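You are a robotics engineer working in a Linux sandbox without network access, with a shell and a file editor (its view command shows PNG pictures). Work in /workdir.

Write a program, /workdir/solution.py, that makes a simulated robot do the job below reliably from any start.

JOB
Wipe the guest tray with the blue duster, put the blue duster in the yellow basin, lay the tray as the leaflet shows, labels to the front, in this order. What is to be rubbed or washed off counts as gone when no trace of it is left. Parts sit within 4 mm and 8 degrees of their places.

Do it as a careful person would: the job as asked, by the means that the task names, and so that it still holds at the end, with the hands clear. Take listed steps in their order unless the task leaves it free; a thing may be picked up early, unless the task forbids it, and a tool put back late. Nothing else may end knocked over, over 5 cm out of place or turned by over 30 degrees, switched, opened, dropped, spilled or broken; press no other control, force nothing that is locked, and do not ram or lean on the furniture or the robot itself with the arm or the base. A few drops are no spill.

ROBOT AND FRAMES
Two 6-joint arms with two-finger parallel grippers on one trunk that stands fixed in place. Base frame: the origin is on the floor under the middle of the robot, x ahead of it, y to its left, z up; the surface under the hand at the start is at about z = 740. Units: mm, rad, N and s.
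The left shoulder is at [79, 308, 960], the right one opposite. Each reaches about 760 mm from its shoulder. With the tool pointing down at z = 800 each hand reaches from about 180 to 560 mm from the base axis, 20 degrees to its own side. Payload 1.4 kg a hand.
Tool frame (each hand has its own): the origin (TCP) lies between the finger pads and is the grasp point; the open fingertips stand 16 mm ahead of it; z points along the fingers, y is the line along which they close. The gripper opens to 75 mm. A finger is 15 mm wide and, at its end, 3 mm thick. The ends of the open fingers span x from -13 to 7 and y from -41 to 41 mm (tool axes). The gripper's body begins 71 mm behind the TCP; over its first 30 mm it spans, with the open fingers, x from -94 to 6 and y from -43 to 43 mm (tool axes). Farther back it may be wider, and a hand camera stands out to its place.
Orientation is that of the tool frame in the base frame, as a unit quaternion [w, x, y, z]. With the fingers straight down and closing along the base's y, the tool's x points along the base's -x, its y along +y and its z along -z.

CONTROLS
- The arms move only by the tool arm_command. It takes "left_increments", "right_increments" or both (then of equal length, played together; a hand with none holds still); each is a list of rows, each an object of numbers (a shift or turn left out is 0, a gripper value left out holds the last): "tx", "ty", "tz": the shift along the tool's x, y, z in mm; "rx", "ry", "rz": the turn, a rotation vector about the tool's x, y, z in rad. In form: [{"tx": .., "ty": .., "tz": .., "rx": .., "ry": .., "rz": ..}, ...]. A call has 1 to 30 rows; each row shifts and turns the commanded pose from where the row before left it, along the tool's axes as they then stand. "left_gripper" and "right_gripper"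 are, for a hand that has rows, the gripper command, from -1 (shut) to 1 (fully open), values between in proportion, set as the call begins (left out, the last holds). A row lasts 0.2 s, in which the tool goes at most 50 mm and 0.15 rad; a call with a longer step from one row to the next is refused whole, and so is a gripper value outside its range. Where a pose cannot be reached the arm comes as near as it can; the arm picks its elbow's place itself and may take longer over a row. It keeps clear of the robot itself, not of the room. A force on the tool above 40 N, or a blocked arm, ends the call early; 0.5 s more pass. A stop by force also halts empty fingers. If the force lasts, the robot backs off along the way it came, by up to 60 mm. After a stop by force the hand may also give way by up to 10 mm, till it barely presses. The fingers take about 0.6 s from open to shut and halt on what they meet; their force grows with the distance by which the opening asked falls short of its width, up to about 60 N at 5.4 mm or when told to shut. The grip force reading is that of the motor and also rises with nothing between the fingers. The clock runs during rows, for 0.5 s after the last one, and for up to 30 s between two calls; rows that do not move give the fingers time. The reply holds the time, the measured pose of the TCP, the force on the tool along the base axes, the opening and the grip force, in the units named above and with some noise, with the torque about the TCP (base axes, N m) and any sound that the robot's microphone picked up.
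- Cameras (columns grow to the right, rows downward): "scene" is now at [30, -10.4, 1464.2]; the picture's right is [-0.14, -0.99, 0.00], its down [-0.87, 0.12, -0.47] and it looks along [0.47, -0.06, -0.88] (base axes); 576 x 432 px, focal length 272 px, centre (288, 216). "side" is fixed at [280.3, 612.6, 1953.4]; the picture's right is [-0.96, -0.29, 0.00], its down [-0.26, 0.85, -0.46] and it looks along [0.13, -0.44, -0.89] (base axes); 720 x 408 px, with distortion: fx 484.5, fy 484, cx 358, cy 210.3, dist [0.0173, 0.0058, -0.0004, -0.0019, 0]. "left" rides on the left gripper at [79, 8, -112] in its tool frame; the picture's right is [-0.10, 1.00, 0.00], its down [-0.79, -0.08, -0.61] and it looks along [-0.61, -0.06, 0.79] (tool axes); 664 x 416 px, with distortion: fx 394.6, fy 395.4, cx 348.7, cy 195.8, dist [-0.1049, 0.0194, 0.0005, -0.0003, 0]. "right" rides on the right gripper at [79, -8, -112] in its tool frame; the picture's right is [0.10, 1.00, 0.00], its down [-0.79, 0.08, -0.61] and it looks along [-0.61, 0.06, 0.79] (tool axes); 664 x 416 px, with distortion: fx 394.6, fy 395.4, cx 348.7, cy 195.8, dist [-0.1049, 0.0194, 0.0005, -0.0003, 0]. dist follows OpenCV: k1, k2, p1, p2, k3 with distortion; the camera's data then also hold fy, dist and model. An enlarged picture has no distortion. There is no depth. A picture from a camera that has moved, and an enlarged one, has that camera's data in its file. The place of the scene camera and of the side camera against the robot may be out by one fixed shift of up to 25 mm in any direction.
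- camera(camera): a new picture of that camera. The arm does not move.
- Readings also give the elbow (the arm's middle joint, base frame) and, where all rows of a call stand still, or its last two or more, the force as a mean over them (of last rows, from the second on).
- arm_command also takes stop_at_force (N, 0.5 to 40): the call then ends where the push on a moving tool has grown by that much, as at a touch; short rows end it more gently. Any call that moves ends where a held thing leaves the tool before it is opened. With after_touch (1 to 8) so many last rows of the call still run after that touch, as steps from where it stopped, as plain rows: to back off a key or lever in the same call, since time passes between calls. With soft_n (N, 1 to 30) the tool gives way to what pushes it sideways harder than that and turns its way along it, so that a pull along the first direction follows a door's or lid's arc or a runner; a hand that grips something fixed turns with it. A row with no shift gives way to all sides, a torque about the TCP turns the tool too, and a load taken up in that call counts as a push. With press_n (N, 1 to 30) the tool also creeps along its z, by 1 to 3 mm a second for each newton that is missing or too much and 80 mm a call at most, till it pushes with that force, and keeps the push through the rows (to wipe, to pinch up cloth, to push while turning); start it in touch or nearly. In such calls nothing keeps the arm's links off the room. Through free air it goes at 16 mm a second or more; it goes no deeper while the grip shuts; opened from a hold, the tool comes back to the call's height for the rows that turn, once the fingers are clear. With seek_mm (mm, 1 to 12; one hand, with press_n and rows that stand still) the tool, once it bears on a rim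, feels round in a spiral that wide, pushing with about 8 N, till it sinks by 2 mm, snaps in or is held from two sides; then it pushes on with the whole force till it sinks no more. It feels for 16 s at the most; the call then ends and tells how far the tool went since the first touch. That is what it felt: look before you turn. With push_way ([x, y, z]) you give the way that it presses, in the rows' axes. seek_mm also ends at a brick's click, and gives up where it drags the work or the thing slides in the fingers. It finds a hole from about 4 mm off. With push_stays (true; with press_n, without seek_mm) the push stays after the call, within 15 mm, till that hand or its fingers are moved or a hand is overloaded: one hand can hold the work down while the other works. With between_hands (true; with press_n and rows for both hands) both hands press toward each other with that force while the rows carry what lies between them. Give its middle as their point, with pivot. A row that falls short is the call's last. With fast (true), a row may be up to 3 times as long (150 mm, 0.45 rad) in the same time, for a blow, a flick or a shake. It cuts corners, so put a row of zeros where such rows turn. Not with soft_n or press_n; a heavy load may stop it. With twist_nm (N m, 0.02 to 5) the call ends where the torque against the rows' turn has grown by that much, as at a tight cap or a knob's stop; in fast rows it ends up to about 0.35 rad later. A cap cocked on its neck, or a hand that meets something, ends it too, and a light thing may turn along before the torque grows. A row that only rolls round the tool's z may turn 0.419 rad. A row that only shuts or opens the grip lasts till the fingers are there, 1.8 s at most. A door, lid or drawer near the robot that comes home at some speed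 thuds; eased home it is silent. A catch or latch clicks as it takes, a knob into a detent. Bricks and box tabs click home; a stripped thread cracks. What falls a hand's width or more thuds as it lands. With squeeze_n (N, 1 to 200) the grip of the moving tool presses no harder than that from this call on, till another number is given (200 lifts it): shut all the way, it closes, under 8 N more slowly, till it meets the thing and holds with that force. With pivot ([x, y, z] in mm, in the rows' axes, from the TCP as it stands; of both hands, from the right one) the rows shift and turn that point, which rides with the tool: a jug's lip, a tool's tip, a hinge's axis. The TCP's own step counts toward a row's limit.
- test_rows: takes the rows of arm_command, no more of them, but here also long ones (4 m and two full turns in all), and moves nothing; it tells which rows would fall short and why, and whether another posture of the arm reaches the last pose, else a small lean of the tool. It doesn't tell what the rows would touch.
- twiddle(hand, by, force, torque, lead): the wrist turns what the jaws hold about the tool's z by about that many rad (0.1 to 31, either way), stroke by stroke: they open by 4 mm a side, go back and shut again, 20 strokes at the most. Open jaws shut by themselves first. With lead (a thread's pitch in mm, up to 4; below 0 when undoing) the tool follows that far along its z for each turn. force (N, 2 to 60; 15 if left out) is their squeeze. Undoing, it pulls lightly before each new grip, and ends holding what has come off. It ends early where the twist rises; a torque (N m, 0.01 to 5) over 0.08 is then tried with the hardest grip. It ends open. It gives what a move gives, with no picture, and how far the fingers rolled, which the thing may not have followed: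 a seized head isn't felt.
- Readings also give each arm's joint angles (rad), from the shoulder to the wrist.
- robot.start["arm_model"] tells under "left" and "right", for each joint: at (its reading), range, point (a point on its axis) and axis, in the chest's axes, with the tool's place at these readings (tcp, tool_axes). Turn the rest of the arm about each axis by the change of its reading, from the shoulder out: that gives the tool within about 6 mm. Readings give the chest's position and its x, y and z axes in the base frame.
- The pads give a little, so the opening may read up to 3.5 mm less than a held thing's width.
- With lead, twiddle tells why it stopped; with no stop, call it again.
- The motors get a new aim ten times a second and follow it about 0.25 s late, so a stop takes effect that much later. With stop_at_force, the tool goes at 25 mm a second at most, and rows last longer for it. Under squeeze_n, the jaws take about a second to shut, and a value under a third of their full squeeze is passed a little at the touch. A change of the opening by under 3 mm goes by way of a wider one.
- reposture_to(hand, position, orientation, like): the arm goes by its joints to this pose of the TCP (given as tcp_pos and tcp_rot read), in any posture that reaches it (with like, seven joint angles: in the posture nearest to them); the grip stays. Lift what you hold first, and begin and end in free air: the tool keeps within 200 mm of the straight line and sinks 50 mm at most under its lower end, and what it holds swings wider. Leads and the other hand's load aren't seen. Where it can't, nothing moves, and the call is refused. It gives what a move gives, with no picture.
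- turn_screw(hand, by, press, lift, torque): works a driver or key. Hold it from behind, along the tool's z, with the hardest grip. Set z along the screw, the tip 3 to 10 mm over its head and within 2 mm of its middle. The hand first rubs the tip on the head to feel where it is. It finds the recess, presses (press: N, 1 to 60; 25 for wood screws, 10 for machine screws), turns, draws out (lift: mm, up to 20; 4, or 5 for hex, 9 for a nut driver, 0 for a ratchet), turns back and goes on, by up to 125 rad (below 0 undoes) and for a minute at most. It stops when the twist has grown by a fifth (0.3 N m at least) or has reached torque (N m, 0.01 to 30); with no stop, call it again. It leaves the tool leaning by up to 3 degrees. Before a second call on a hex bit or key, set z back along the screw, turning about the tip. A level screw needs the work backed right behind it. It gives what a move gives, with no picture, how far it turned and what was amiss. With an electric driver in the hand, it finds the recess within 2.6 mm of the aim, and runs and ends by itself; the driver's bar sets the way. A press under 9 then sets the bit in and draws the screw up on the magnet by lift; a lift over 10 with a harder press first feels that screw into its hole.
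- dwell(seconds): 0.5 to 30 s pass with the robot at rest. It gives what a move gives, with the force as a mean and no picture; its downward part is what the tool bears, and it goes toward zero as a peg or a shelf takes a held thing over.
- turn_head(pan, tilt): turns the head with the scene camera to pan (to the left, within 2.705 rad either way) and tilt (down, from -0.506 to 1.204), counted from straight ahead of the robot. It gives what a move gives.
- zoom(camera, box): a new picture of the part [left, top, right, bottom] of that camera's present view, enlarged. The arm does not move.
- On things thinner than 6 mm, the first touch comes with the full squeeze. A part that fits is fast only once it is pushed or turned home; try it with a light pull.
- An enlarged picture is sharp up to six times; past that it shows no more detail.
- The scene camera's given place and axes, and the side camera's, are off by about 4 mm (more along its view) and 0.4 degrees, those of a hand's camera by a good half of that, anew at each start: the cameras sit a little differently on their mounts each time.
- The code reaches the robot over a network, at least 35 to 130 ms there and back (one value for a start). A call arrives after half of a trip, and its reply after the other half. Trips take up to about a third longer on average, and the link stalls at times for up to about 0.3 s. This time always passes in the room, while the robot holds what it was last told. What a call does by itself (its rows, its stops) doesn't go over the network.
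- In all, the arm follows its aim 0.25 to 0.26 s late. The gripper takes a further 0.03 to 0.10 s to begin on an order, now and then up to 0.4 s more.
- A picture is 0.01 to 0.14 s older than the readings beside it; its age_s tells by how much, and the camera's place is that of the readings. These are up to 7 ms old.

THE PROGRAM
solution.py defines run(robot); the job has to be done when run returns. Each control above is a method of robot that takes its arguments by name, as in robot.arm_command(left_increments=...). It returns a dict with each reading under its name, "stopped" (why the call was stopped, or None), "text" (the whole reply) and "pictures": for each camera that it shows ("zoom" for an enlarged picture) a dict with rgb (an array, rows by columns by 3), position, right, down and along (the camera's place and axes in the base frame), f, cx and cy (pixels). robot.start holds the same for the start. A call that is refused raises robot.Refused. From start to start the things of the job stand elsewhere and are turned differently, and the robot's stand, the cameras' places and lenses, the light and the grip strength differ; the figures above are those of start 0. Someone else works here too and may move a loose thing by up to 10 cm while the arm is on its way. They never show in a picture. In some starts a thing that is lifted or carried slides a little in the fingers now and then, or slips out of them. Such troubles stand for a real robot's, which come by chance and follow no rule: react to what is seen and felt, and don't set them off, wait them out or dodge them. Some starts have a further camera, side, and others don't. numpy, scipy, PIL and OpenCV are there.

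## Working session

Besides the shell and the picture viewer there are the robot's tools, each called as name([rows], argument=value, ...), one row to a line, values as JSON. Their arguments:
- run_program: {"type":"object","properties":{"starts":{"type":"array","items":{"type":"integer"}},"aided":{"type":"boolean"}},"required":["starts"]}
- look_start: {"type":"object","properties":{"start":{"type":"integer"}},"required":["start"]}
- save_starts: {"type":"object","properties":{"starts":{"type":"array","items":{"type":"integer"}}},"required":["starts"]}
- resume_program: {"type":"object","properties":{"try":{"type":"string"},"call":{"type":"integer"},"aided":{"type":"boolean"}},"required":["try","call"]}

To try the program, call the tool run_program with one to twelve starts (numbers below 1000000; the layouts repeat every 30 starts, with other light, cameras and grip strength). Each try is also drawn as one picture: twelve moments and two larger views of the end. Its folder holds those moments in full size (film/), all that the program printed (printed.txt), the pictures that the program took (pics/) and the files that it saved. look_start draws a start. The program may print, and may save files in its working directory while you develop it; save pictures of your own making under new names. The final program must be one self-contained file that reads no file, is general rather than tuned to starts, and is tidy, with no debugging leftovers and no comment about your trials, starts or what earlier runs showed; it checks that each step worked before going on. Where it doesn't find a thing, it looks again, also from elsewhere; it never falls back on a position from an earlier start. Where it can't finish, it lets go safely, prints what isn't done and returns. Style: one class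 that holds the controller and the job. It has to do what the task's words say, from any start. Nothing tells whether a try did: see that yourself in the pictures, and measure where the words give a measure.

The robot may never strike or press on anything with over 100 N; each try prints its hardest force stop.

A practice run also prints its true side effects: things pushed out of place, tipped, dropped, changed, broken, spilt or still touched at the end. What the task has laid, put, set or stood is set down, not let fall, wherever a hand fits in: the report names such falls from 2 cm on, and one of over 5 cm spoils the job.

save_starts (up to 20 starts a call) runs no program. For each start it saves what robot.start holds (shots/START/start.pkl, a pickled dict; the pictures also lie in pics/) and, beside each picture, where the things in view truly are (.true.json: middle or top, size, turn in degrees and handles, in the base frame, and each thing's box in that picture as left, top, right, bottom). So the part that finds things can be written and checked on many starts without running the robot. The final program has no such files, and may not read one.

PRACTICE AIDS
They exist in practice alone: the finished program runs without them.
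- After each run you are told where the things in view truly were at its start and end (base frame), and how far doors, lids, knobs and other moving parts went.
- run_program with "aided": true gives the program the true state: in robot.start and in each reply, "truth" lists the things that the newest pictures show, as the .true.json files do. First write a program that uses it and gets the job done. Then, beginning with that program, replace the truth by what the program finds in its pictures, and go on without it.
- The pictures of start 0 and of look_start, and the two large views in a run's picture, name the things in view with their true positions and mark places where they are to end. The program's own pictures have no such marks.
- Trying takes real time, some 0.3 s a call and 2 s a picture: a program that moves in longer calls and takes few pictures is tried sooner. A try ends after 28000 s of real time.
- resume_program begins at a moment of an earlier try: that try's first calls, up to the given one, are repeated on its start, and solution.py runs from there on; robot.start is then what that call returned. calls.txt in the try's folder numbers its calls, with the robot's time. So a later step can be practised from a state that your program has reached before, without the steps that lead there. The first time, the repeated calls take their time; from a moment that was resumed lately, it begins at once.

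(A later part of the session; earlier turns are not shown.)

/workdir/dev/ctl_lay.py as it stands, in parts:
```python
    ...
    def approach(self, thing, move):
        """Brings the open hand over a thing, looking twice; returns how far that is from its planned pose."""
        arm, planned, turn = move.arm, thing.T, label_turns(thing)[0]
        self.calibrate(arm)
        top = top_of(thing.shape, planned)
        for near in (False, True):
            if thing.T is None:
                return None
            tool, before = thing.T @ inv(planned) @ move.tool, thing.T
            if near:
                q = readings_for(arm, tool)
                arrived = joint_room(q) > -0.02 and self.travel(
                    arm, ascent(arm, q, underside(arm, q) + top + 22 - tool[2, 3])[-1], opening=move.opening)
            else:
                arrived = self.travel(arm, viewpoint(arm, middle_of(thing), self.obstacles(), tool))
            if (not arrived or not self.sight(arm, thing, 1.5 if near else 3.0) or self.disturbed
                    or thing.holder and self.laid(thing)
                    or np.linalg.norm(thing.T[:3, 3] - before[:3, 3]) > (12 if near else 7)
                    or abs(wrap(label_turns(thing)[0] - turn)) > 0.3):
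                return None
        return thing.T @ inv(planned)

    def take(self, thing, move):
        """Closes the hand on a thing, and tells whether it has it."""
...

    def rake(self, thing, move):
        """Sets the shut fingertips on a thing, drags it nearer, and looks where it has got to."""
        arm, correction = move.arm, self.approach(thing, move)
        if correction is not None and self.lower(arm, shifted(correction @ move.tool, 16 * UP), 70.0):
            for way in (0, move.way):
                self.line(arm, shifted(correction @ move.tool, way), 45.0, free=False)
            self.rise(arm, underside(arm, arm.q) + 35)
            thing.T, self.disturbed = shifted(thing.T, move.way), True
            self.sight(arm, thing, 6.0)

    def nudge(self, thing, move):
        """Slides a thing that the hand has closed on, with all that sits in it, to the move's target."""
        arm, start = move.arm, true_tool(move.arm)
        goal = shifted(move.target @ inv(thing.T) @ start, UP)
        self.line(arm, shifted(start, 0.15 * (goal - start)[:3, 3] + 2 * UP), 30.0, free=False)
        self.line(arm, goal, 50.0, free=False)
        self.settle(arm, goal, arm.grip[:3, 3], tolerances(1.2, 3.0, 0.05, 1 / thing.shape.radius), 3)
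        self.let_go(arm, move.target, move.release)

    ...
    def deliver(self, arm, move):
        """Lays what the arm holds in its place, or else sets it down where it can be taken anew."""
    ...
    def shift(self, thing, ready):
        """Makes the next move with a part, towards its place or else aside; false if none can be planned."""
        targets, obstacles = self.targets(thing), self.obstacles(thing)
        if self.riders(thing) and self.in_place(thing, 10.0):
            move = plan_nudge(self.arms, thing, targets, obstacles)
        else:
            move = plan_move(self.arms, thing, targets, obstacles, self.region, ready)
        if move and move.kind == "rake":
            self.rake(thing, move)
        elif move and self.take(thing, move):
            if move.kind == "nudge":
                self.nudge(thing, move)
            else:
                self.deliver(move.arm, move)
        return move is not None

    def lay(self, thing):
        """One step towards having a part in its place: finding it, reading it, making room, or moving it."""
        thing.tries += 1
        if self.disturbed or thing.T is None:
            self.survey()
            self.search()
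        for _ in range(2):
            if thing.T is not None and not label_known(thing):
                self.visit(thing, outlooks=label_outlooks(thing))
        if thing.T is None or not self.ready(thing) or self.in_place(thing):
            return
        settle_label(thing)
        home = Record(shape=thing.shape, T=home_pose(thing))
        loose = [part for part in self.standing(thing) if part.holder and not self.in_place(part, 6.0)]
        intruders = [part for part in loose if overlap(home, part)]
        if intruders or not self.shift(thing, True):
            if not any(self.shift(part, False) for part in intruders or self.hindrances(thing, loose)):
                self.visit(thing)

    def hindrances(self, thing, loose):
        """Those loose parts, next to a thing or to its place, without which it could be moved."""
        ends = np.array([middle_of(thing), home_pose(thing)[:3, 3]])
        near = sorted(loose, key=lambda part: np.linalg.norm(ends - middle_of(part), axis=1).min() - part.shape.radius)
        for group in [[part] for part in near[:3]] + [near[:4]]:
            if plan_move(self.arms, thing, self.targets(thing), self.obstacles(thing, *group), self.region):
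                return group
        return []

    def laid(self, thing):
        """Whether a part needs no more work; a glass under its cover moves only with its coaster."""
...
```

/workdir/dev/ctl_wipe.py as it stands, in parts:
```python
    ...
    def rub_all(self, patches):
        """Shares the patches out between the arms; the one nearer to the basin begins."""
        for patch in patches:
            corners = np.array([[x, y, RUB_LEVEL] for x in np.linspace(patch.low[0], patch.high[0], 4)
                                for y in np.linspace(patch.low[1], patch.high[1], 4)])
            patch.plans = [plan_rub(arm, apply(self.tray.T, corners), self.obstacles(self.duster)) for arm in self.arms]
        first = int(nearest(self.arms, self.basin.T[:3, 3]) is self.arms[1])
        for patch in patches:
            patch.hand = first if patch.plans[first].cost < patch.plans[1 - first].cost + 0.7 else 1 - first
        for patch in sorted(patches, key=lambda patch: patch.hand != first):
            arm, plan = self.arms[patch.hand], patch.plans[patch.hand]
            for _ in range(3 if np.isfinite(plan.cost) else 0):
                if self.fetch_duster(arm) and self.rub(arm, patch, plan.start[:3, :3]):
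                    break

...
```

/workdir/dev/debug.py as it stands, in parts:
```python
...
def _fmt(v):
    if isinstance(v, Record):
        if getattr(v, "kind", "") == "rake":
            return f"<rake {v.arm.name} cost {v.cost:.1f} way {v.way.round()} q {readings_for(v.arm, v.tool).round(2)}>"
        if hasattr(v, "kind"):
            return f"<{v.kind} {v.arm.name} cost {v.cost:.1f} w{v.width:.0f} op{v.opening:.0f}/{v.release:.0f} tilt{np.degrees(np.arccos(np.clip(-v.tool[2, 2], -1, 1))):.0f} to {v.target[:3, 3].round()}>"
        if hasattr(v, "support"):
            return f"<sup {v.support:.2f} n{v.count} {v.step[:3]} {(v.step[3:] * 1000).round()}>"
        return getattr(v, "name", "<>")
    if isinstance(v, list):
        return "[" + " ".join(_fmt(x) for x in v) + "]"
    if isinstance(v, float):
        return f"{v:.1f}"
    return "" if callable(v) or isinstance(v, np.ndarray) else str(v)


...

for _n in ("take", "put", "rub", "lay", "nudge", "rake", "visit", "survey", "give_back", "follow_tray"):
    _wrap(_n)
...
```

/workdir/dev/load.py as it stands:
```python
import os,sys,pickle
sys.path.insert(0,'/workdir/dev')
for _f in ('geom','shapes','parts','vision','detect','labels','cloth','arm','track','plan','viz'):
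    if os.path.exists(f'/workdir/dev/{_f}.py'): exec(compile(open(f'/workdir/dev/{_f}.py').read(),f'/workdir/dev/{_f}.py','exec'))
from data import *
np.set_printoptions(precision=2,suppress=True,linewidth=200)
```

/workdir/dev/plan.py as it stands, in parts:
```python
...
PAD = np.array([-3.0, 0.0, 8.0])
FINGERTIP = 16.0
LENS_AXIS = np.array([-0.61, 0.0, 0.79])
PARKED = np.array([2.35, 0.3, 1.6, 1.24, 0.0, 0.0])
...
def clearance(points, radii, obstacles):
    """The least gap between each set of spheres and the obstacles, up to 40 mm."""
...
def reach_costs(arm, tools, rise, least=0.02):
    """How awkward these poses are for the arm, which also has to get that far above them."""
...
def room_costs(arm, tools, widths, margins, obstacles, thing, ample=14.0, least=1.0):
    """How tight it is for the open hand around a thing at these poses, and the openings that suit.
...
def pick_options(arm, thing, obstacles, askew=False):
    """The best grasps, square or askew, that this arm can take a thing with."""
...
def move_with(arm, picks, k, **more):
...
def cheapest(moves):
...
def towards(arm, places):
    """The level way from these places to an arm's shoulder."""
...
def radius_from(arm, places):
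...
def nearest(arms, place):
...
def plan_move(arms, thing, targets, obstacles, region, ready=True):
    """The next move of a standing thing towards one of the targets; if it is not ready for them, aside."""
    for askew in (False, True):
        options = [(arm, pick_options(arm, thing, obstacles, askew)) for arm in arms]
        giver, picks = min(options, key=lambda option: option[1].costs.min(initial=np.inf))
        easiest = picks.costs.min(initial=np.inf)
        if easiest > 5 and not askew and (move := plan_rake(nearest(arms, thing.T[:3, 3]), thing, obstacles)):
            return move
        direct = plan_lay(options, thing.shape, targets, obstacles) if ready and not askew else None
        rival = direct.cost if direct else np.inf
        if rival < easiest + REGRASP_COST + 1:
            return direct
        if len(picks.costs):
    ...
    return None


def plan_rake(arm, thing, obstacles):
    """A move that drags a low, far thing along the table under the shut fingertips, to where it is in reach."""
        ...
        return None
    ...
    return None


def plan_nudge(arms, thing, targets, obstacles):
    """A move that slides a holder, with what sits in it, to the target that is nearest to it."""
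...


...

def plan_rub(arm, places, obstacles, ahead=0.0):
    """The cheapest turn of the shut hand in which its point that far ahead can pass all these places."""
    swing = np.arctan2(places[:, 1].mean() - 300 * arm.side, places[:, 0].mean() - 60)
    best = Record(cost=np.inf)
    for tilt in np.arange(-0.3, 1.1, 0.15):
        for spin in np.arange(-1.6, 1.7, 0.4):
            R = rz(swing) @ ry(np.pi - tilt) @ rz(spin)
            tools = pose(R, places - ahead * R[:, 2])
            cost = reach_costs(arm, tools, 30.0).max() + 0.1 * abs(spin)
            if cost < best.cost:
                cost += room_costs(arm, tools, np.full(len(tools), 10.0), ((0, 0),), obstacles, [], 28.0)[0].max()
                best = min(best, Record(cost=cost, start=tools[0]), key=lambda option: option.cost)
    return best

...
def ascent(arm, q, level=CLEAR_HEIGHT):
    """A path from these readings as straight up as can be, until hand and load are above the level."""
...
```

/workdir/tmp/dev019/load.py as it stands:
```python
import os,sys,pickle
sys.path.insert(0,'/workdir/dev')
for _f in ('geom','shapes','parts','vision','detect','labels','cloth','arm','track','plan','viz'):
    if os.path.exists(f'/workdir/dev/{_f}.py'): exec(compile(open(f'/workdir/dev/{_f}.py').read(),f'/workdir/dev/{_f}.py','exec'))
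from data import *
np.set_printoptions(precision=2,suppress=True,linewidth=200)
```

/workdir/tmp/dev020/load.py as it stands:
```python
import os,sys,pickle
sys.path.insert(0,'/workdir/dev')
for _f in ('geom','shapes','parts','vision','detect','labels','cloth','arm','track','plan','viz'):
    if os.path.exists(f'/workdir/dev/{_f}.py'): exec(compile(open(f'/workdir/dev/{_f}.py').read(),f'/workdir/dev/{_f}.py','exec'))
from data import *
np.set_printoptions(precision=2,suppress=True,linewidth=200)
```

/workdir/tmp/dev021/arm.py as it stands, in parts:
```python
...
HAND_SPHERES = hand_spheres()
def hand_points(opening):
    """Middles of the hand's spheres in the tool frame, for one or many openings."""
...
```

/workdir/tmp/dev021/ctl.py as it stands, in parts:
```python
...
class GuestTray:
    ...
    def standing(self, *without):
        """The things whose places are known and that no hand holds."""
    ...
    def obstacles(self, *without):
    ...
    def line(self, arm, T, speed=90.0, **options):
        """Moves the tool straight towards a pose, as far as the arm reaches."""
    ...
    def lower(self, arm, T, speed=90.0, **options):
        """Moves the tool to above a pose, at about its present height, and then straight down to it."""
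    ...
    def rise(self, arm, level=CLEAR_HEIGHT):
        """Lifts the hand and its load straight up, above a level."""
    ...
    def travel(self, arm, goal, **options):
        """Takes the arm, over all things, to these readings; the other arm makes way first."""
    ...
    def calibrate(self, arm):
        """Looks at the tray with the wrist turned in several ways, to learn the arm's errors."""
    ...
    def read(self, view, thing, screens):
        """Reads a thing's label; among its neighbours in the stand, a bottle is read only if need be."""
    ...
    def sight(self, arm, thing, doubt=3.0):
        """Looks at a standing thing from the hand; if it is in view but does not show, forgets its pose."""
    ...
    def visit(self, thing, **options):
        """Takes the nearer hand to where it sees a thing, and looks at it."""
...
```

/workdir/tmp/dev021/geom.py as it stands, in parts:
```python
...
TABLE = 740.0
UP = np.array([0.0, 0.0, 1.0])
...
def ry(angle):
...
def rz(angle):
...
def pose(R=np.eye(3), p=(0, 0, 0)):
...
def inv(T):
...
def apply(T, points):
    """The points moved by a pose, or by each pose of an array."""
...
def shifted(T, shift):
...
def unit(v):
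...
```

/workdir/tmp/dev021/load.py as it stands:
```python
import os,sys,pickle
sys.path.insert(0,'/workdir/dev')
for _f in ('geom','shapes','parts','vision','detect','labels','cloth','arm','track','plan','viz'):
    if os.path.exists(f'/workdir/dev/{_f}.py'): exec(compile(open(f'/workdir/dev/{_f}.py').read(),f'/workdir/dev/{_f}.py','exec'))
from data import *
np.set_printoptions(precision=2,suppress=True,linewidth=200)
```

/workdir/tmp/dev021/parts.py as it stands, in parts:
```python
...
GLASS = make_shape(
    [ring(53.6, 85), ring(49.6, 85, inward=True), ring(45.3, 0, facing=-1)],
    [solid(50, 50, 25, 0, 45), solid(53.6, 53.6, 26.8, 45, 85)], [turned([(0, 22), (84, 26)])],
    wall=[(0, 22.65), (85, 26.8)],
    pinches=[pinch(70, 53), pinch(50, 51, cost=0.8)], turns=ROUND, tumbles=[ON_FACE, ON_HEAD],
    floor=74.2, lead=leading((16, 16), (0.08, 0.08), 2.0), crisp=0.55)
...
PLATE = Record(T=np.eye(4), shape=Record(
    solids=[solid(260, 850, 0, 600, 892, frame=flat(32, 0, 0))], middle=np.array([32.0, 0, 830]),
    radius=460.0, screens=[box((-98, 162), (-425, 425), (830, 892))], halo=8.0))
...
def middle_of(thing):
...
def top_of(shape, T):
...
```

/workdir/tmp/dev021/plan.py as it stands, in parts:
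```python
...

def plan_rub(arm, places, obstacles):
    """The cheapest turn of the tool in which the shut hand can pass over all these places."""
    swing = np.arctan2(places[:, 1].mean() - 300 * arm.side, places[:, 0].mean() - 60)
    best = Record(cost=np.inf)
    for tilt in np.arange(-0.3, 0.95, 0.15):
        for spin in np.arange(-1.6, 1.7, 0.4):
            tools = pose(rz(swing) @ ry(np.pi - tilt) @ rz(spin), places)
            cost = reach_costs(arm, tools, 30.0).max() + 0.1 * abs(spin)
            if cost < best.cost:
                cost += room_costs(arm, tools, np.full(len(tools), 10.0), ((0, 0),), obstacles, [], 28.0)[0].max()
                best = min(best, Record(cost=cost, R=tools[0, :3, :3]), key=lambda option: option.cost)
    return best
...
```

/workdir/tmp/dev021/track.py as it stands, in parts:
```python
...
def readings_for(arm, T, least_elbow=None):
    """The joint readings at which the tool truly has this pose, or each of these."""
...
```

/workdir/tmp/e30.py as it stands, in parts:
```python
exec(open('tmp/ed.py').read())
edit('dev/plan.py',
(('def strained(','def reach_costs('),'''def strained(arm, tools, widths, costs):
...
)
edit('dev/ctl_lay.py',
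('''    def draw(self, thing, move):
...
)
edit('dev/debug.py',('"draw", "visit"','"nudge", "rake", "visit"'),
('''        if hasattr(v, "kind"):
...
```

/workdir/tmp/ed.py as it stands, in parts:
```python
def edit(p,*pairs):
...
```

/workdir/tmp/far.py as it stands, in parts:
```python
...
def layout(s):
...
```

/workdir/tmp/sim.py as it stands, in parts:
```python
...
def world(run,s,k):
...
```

```bash
cd /workdir; cat > tmp/e31.py <<'E'
exec(open('tmp/ed.py').read())
edit('dev/plan.py',
('''(move := plan_rake(nearest(arms, thing.T[:3, 3]), thing, obstacles)):''','''(move := plan_hook(nearest(arms, middle_of(thing)), thing, obstacles)):'''),
(('def plan_rake(','def plan_nudge('),'''def free_ways(arm, thing, obstacles):
    """The ways in which a low thing that is far from the arm can slide nearer, the best first."""
    if top_of(thing.shape, thing.T) > TABLE + 42 or radius_from(arm, middle_of(thing)) < 530:
        return []
    inward = unit(towards(arm, middle_of(thing)))
    ways = [length * rz(angle) @ inward for length in (90, 50) for angle in (0, -0.4, 0.4, -0.8, 0.8)]
    skin, shares = apply(thing.T, thing.shape.skin[:, :3]) + 3 * UP, np.linspace(0.15, 1, 6)[:, None, None]
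    return [way for way in ways if clearance(skin + shares * way, 0.0, obstacles).min() > 8]


def plan_hook(arm, thing, obstacles, load=None):
    """A move that reaches behind or into a thing and drags it nearer, with the shut fingers or a load."""
    end = hand_points(0.0)[HAND_SPHERES[:, 2] > -15] if load is None else apply(load.grip, load.shape.skin[::2, :3])
    tilts, spins = (np.arange(0.2, 0.95, 0.12), np.arange(-1.6, 1.7, 0.8)) if load is None else (np.arange(0.5, 1.15, 0.08), [0])
    for way in free_ways(arm, thing, obstacles):
        moves = []
        for R in (rz(np.arctan2(-way[1], -way[0])) @ ry(np.pi - tilt) @ rz(spin) for tilt in tilts for spin in spins):
            points = end @ R.T
            places = np.r_[middle_of(thing)[:2], TABLE + 9] - points[points[:, 2].argmin()] - np.outer(range(0, 120, 5), unit(way))
            place = places[np.argmax(clearance(places[:, None] + points, 2.0, [thing]) > 0)]
            tools = pose(R, place + np.linspace(0, 1, 5)[:, None] * way)
            cost = reach_costs(arm, tools, 30.0).max()
            if np.isfinite(cost) and clearance(apply(tools, end), 0.0, obstacles).min() > 8:
                cost += room_costs(arm, tools, np.full(5, load.width if load else 0.0), ((0, 0),), obstacles, [], least=3.0)[0].max()
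                moves += [Record(arm=arm, tool=tools[0], way=way, cost=cost, kind="hook")] * int(np.isfinite(cost))
        if moves:
            return cheapest(moves)
    return None


def plan_borrow(arm, thing, helper, obstacles):
    """A move that takes a long part in such a way that the arm can hook a far thing with it."""
    picks = pick_options(arm, helper, obstacles + [thing])
    for k in np.argsort(picks.costs + apply(picks.grips, [0, 0, 0])[:, 2] / -20)[:24:2]:
        if plan_hook(arm, thing, obstacles, Record(shape=helper.shape, grip=picks.grips[k], width=picks.widths[k])):
            return move_with(arm, picks, k, kind="borrow")
    return None


'''),
('''def plan_rub(arm, places, obstacles, ahead=0.0):
    """The cheapest turn of the shut hand in which its point that far ahead can pass all these places."""''','''def plan_rub(arm, places, obstacles):
    """The cheapest turn of the tool in which the shut hand can pass over all these places."""'''),
('''    for tilt in np.arange(-0.3, 1.1, 0.15):
        for spin in np.arange(-1.6, 1.7, 0.4):
            R = rz(swing) @ ry(np.pi - tilt) @ rz(spin)
            tools = pose(R, places - ahead * R[:, 2])
''','''    for tilt in np.arange(-0.3, 0.95, 0.15):
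        for spin in np.arange(-1.6, 1.7, 0.4):
            tools = pose(rz(swing) @ ry(np.pi - tilt) @ rz(spin), places)
'''),
('''Record(cost=cost, start=tools[0])''','''Record(cost=cost, R=tools[0, :3, :3])'''),
('''FINGERTIP = 16.0
''',''),
)
edit('dev/ctl_wipe.py',('plan.start[:3, :3])','plan.R)'))
edit('dev/ctl_lay.py',
(('    def rake(','    def nudge('),'''    def hook(self, thing, move):
        """Reaches behind or into a thing, with the shut fingers or with what they hold, and drags it nearer."""
        arm, planned = move.arm, thing.T
        fingers, press = ({}, 0.0) if arm.held else ({"opening": 0.0}, 12.0)
        self.calibrate(arm)
        above = ascent(arm, readings_for(arm, move.tool), top_of(thing.shape, planned) + 20)[-1]
        if (self.travel(arm, above, **fingers) and self.sight(arm, thing) and not self.disturbed
                and np.linalg.norm((thing.T - planned)[:3, 3]) < 8):
            start = shifted(move.tool, (thing.T - planned)[:3, 3])
            self.lower(arm, start, 60.0, free=False)
            for way in (0.1 * move.way, move.way):
                self.line(arm, shifted(start, way - press * UP), 45.0, free=False)
            self.disturbed = True
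        self.rise(arm)

    def fetch(self, thing):
        """Drags a thing that is beyond the fingers' reach nearer with a long part, which is then laid again."""
        arm = nearest(self.arms, middle_of(thing))
        helpers = [part for part in self.standing(thing) if part.holder and part.shape.height > 70 and part.shape is not GLASS]
        for helper in sorted(helpers, key=lambda part: radius_from(arm, middle_of(part)) - part.shape.radius * 8):
            borrow = plan_borrow(arm, thing, helper, self.obstacles(thing, helper))
            if borrow:
                if self.take(helper, borrow):
                    load = Record(shape=helper.shape, grip=arm.grip, width=arm.gap)
                    if thing.T is not None and (move := plan_hook(arm, thing, self.obstacles(thing), load)):
                        self.hook(thing, move)
                    self.deliver(arm, Record(kind="lay"))
                return True
        return False

'''),
('''        if move and move.kind == "rake":
            self.rake(thing, move)''','''        if move and move.kind == "hook":
            self.hook(thing, move)'''),
('or thing.holder and self.laid(thing)','or thing.holder and move.kind != "borrow" and self.laid(thing)'),
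)
edit('dev/ctl_lay.py',
('''            if not any(self.shift(part, False) for part in intruders or self.hindrances(thing, loose)):
                self.visit(thing)''','''            if not any(self.shift(part, False) for part in intruders or self.hindrances(thing, loose)) and not self.fetch(thing):
                self.visit(thing)''')) if 'def hindrances' in open('dev/ctl_lay.py').read() else None
edit('dev/debug.py',('"rake", "visit"','"hook", "fetch", "visit"'),('== "rake"','== "hook"'),('<rake','<hook'),
('''        if hasattr(v, "kind"):
''','''        if getattr(v, "kind", "") == "borrow":
            return f"<borrow {v.arm.name} w{v.width:.0f} tilt{np.degrees(np.arccos(np.clip(-v.tool[2, 2], -1, 1))):.0f}>"
        if hasattr(v, "kind"):
'''))
E
python3 tmp/e31.py; grep -n "def hindrances\|def lay(" dev/*.py; cat > tmp/rk.py <<'E'
from far import *
import time
def fh(m): return 'none' if not m else f"hook {m.cost:.1f} {np.linalg.norm(m.way):.0f} t{np.degrees(np.arccos(-m.tool[2,2])):.0f} q{readings_for(m.arm,m.tool)[[2,5]]}"
for s in map(int,sys.argv[1:]):
    W,region,A=layout(s); out=[]
    for n,t in W.items():
        if t.T is None or not t.holder or t.shape.height>35: continue
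        a=nearest(A,t.T[:3,3]); r=radius_from(a,t.T[:3,3])
        ob=[o for o in W.values() if o.T is not None and o is not t]+[PLATE]
        c=min(pick_options(b,t,ob).costs.min(initial=np.inf) for b in A)
        if c>4.5:
            t0=time.time(); m=plan_hook(a,t,ob)
            out.append(f"{n} r{r:.0f} c{c:.0f} "+fh(m)+f' {time.time()-t0:.1f}s')
    if out: print(s,'; '.join(out))
    if s in(15,25):
        v,W,m,st,region,B=world('021',s,{15:158,25:168}[s]); t=W[{15:'front cover',25:'back cover'}[s]]; a=A[1]
        for h in st:
            if h.holder and h.shape.height>70 and h.shape is not GLASS:
                t0=time.time(); ob=[o for o in st if o is not t and o is not h]+[PLATE]; b=plan_borrow(a,t,h,ob)
                print(s,h.name,round(radius_from(a,h.T[:3,3])),b and (b.width,np.degrees(np.arccos(-b.tool[2,2])).round(),inv(b.grip)[2,3].round(),fh(plan_hook(a,t,ob,Record(shape=h.shape,grip=b.grip,width=b.width)))),f'{time.time()-t0:.1f}s')
E
tmp/both.sh rk.py 2 3 10 11 13 14 15 25 17 21
```

```text
dev/ctl_lay.py:294:    def lay(self, thing):
dev/ctl_lay.py:313:    def hindrances(self, thing, loose):
2 carton rack r609 cinf hook 2.4 50 t39 q[ 0.68 -1.48] 0.1s; back cover r703 cinf none 0.2s
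3 carton rack r546 cinf hook 0.5 90 t32 q[0.84 0.73] 0.1s; soap dish r728 cinf none 0.1s
10 front coaster r707 cinf hook 1.7 90 t46 q[0.68 1.91] 0.0s
11 soap dish r690 c5 hook 2.0 50 t46 q[0.88 1.55] 0.2s
13 soap dish r672 c5 none 0.2s
14 front coaster r709 c5 hook 1.9 90 t46 q[ 0.66 -1.9 ] 0.1s
15 back cover r730 cinf none 0.2s
15 vanity kit 557 None 0.3s
15 shower cap 524 (np.int64(22), np.float64(10.0), np.float64(73.0), 'hook 4.3 90 t65 q[0.61 0.01]') 0.2s
15 dental kit 595 (np.int64(45), np.float64(40.0), np.float64(94.0), 'hook 2.9 90 t65 q[ 0.66 -0.01]') 0.2s
15 conditioner 508 (np.float64(23.6), np.float64(15.0), np.float64(96.0), 'hook 1.9 90 t65 q[ 0.98 -0.  ]') 0.2s
15 shower gel 480 (np.float64(23.6), np.float64(0.0), np.float64(97.0), 'hook 1.7 90 t61 q[0.92 0.  ]') 0.3s
15 shampoo 543 (np.float64(23.6), np.float64(25.0), np.float64(95.0), 'hook 2.0 90 t65 q[ 0.82 -0.  ]') 0.1s
15 body lotion 452 (np.float64(23.6), np.float64(0.0), np.float64(98.0), 'hook 1.7 90 t61 q[ 0.92 -0.  ]') 0.2s
17 front coaster r739 cinf none 0.2s
21 front coaster r704 cinf none 0.2s; soap r677 cinf none 0.1s
25 back cover r723 cinf none 0.2s
25 vanity kit 598 None 0.3s
25 shower cap 559 (np.int64(45), np.float64(30.0), np.float64(70.0), 'hook 2.4 90 t65 q[ 0.69 -0.01]') 0.2s
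25 dental kit 641 None 0.3s
25 conditioner 557 (np.float64(23.6), np.float64(25.0), np.float64(95.0), 'hook 1.9 90 t65 q[ 0.92 -0.01]') 0.1s
25 shower gel 522 (np.float64(23.6), np.float64(20.0), np.float64(96.0), 'hook 1.9 90 t65 q[0.99 0.01]') 0.2s
25 shampoo 593 (np.float64(23.6), np.float64(35.0), np.float64(94.0), 'hook 2.0 90 t65 q[ 0.81 -0.  ]') 0.1s
25 body lotion 489 (np.float64(23.6), np.float64(5.0), np.float64(98.0), 'hook 1.5 90 t56 q[ 0.83 -0.01]') 0.1s
```

```bash
cd /workdir; sed -n 838,905p runs/021_start10/trace.txt | grep -v "^   label" | sed 's/ right_i=/ n/; s/lag.*gap/gap/' | cut -c1-200; ./py ../tmp/ov.py 021 0.62 10:143 10:144 10:145 10:147 10:148 10:149 10:150 10:155
```

```text
  #576 1004.5 arm n23 tcp [458. -66. 874.] gap 59.3 
  look v143_right_back_cover <sup 0.64 n702 [ 0.3  0.6 -0.1] [ 0. -5.  0.]>  conditioner:0.78[0.6 1.8] back glass:0.97[ 0.1 -0.1] front glass:0.78[-1.9  1. ] 
 fit_grip -> [<sup 0.73 n54 [0.2 0.3 0.6] [-3.  3. -2.]> <sup 0.74 n55 [ 0.3 -0.2  0.9] [-8.  5. -2.]>]
enter( right <lay right cost 0.8 w59 op59/75 tilt25 to [458. -70. 822.]>  )
  #578 1006.5 arm n5 tcp [451. -60. 867.] gap 59.3 
  look v144_right_back_cover <sup 0.63 n709 [-0.2 -0.1  0.5] [-2. -2. -0.]>  shower cap:0.94[-3.5  1.3] body lotion:0.92[-0.1  2.3] back glass:1.03[ 0.4 -1.3] 
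 fit_grip -> [<sup 0.69 n54 [ 0.1 -0.1 -0.2] [-1. -2.  1.]> <sup 0.69 n54 [ 0.2  0.1 -0.3] [-0. -3.  1.]>]
 settle -> 0
  #580 1010.3 arm n15 tcp [459. -69. 850.] gap 59.3 
 enter -> True
 insert -> True
  look v145_right_back_cover <sup 0.67 n698 [ 0.1 -0.3 -0.4] [ 1.  1. -2.]>  back glass:1.44[ 0.4 -0.1] 
 fit_grip -> [<sup 0.07 n41 [-0.1  0.4  0.3] [-0. -0.  0.]> <sup 0.77 n55 [-0.  -0.4  1. ] [-266.   -1.   -5.]>]
 inspect -> False
 line_up -> False
 put -> False
put( <lay right cost 2.6 w59 op59/75 tilt25 to [458. -72. 822.]> )
  #582 1013.5 arm n12 tcp [458. -71. 874.] gap 59.3 
  look v146_right_back_cover <sup 0.63 n561 [-0.9  0.2 -1.3] [-0.  6.  0.]>  back glass:0.77[0.5 2.2] 
 fit_grip -> [<sup 0.75 n54 [-0.2  0.2 -0.3] [ 2.  2. -1.]> <sup 0.75 n55 [ 0.   0.6 -0.4] [ 4.  2. -1.]>]
enter( right <lay right cost 2.6 w59 op59/75 tilt25 to [458. -72. 822.]>  )
  #584 1015.7 arm n7 tcp [463. -65. 862.] gap 59.3 
  look v147_right_back_cover <sup 0.66 n603 [0.7 0.3 1. ] [ 1. -5. -0.]>  back glass:0.90[-0.4 -2.1] 
 fit_grip -> [<sup 0.75 n56 [ 0.1  0.3 -0.2] [ 2.  3. -2.]> <sup 0.76 n56 [ 0.3  0.9 -0.5] [ 4.  3. -3.]>]
  #586 1016.9 arm n2 tcp [464. -67. 864.] gap 59.3 
  #587 1017.7 arm n1 tcp [464. -67. 864.] gap 59.3 
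 settle -> 2
  #588 1023.3 arm n25 tcp [458. -65. 857.] gap 59.3 
 enter -> True
  #589 1024.3 arm n2 tcp [457. -67. 862.] gap 59.3 
enter( right <lay right cost 2.6 w59 op59/75 tilt25 to [458. -72. 822.]>  )
  #590 1026.0 arm n6 tcp [451. -60. 863.] gap 59.3 
  look v148_right_back_cover <sup 0.67 n546 [-0.7  0.5 -0.1] [ 0.  1. -1.]>  back glass:0.87[0.8 0.6] 
 fit_grip -> [<sup 0.68 n56 [ 0.3  0.3 -0.4] [-38.  22.  -7.]> <sup 0.69 n55 [ 0.4  0.6 -0.6] [-40.  26.  -9.]>]
  #592 1027.3 arm n2 tcp [453. -59. 867.] gap 59.3 
  #593 1028.3 arm n2 tcp [453. -58. 867.] gap 59.3 
  #594 1029.0 arm n1 tcp [454. -60. 867.] gap 59.3 
 settle -> 3
  #595 1033.2 arm n18 tcp [459. -64. 856.] gap 59.3 
 enter -> True
  #596 1034.2 arm n2 tcp [458. -64. 864.] gap 59.3 
enter( right <lay right cost 2.6 w59 op59/75 tilt25 to [458. -72. 822.]>  )
  #597 1035.8 arm n5 tcp [458. -78. 864.] gap 59.3 
   fit back glass <sup 0.57 n61 [3.5 8.8 0. ] [0. 0. 0.]>
  look v149_right_back_cover <sup 0.53 n499 [ 0.4 -1.1  0.1] [-0.  3. -3.]>  back glass:1.03[3.5 8.8] 
 fit_grip -> [<sup 0.31 n55 [1.2 0.2 2.7] [-5.  7. -0.]> <sup 0.65 n54 [ 0.4  2.  -0.4] [-136.   83.   17.]>]
  #599 1037.6 arm n5 tcp [460. -74. 866.] gap 59.3 
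  #600 1039.0 arm n4 tcp [460. -72. 865.] gap 59.3 
 settle -> 2
  #601 1042.5 arm n15 tcp [463. -58. 857.] gap 59.3 
 enter -> True
  #602 1043.5 arm n2 tcp [462. -58. 865.] gap 59.3 
enter( right <lay right cost 2.6 w59 op59/75 tilt25 to [458. -72. 822.]>  )
  #603 1045.5 arm n7 tcp [450. -65. 867.] gap 59.3 
  look v150_right_back_cover <sup 0.58 n460 [-0.7  0.1 -0.2] [-3.  1.  3.]>  back glass:0.76[2.5 3.7] 
 fit_grip -> [<sup 0.87 n54 [0.3 0.3 0.5] [-60.  34. -10.]> <sup 0.89 n54 [0.4 0.4 0.5] [-64.  37. -11.]>]
 inspect -> False
 enter -> False
 insert -> False
 put -> False
put( <lay right cost 4.3 w59 op59/75 tilt58 to [465. -59. 822.]> )
  #605 1048.3 arm n10 tcp [454. -54. 874.] gap 59.3 
  look v151_right_back_cover <sup 0.62 n440 [-0.3 -1.1 -0.1] [-2.  2.  5.]>  back glass:0.74[ 1.3 -1. ] 
 fit_grip -> [<sup 0.83 n56 [0.1 0.4 0.4] [-36.  62.  -0.]> <sup 0.84 n57 [0.1 0.6 0.4] [-38.  66.  -1.]>]
enter( right <lay right cost 4.3 w59 op59/75 tilt58 to [465. -59. 822.]>  )
  #607 1050.3 arm n6 tcp [464. -59. 865.] gap 59.3 
  look v152_right_back_cover <sup 0.67 n480 [ 0.2 -0.4  0.2] [4. 2. 0.]>  back glass:0.76[ 0.4 -0.3] 
 fit_grip -> [<sup 0.81 n54 [0.4 0.1 0.6] [-39.  57.  12.]> <sup 0.84 n54 [-0.1 -0.3  0.7] [-42.  62.  12.]>]
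```

View /workdir/tmp/a.png

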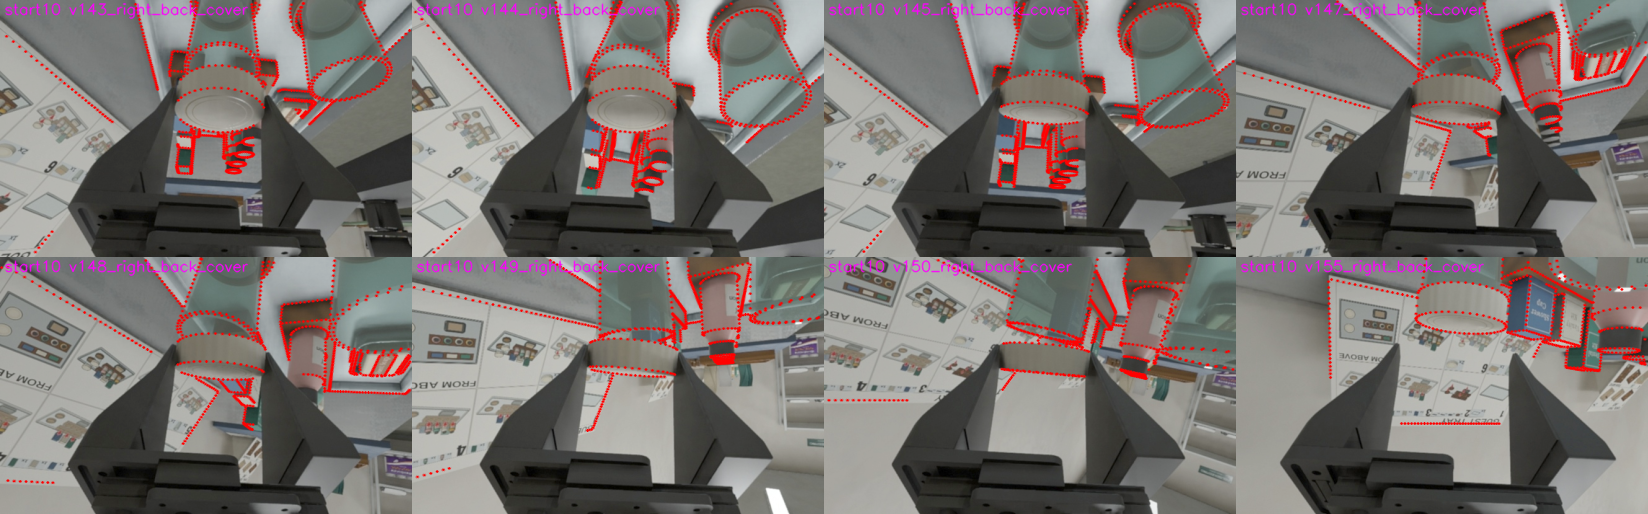

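```bash
cd /workdir; sed -n 905,950p runs/021_start1/trace.txt | grep -v "^   label" | sed 's/ right_i=/ n/; s/lag.*gap/gap/' | cut -c1-170 | grep -v settle; ./py ../tmp/ov.py 021 0.62 1:160 1:161 1:162 1:164 1:165 1:166 1:168 1:214
```

```text
  #618 1056.7 arm n16 tcp [444.  10. 847.] gap 58.8 
 enter -> True
 insert -> True
  look v161_right_back_cover <sup 0.71 n417 [ 0.3 -1.  -0.7] [-2. -1. -1.]>  
 fit_grip -> [<sup 0.55 n35 [-0.   0.4 -0.5] [ 2.  1. -0.]> <sup 0.87 n35 [  2.   -1.9 -31.1] [49. 15. -0.]>]
 inspect -> False
 line_up -> False
 put -> False
put( <lay right cost 0.3 w59 op59/75 tilt30 to [437.  14. 822.]> )
  #620 1063.7 arm n30 tcp [423. -33. 923.] gap 58.4 
  #621 1067.0 arm n14 tcp [447.  10. 905.] gap 58.4 
  look v162_right_back_cover <sup 0.75 n685 [-0.3  0.9  0.6] [ 0. -4. -0.]>  shampoo:1.00[-1.1  1.1] 
 fit_grip -> [<sup 0.33 n46 [-0.6  0.8 -0.2] [ 6.  6. -2.]> <sup 0.90 n48 [ -0.8  -0.4 -19.6] [-3.  3.  2.]>]
 inspect -> False
 put -> False
put( <lay right cost 0.3 w58 op58/75 tilt27 to [437.  14. 822.]> )
  #623 1068.9 arm n5 tcp [448.   9. 923.] gap 58.4 
  look v163_right_back_cover <sup 0.72 n699 [-0.2 -0.6 -1.1] [-3. -0. -1.]>  
 fit_grip -> [<sup 0.89 n48 [-0.   0.1 -0.1] [ 2.  2. -0.]> <sup 0.90 n48 [ 0.7 -0.3 -0.3] [ 9. 16. -0.]>]
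enter( right <lay right cost 0.3 w58 op58/75 tilt27 to [437.  14. 822.]>  )
  #625 1070.7 arm n5 tcp [463.  -4. 913.] gap 58.4 
  look v164_right_back_cover <sup 0.72 n834 [ 0.7 -0.6  1.1] [-0. -2. -1.]>  back coaster:0.43[0. 0.] front coaster:0.42[0. 0.] 
 fit_grip -> [<sup 0.91 n48 [-0.2  0.2 -0.3] [ 1.  1. -1.]> <sup 0.91 n48 [ 0.5 -0.1 -0.9] [ 9. 15.  0.]>]
  #627 1071.8 arm n2 tcp [459.  -4. 916.] gap 58.4 
  #628 1072.9 arm n2 tcp [462.  -3. 913.] gap 58.4 
  #629 1073.9 arm n2 tcp [461.  -6. 914.] gap 58.4 
  #630 1077.4 arm n15 tcp [448.  10. 897.] gap 58.4 
 enter -> True
 insert -> True
  look v165_right_back_cover <sup 0.77 n660 [-0.8  0.6  0.4] [-1. -1.  1.]>  
 fit_grip -> [<sup 0.90 n48 [ 0.1 -0.  -0.4] [-1. -3. -0.]> <sup 0.90 n48 [ 0.9 -0.4 -0.8] [ 8. 14. -0.]>]
 line_up -> True
  #632 1078.8 arm right_g=1.0 n2 tcp [448.  10. 897.] gap 74.6 
   fit back cover <sup 0.30 n48 [ 0.7 -1.8 -0. ] [-0. -0.  0.]>
  look v166_right_back_cover <sup 0.70 n657 [-0.2 -0.1 -0.4] [-1. -1. -1.]>  back cover:0.37[0. 0.] 
   FORGET back cover [438.  14. 822.]
 sight -> False
 put -> True
lay( back cover )
survey( )
  #634 1085.5 arm n30 tcp [ 137. -503. 1008.] gap 74.6 
  #635 1088.3 arm n11 tcp [-154. -516.  945.] gap 74.6 
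  overview v167_scene
   fit back glass <sup 0.58 n143 [2.4 1.5 0. ] [-0.  0. -0.]>
```

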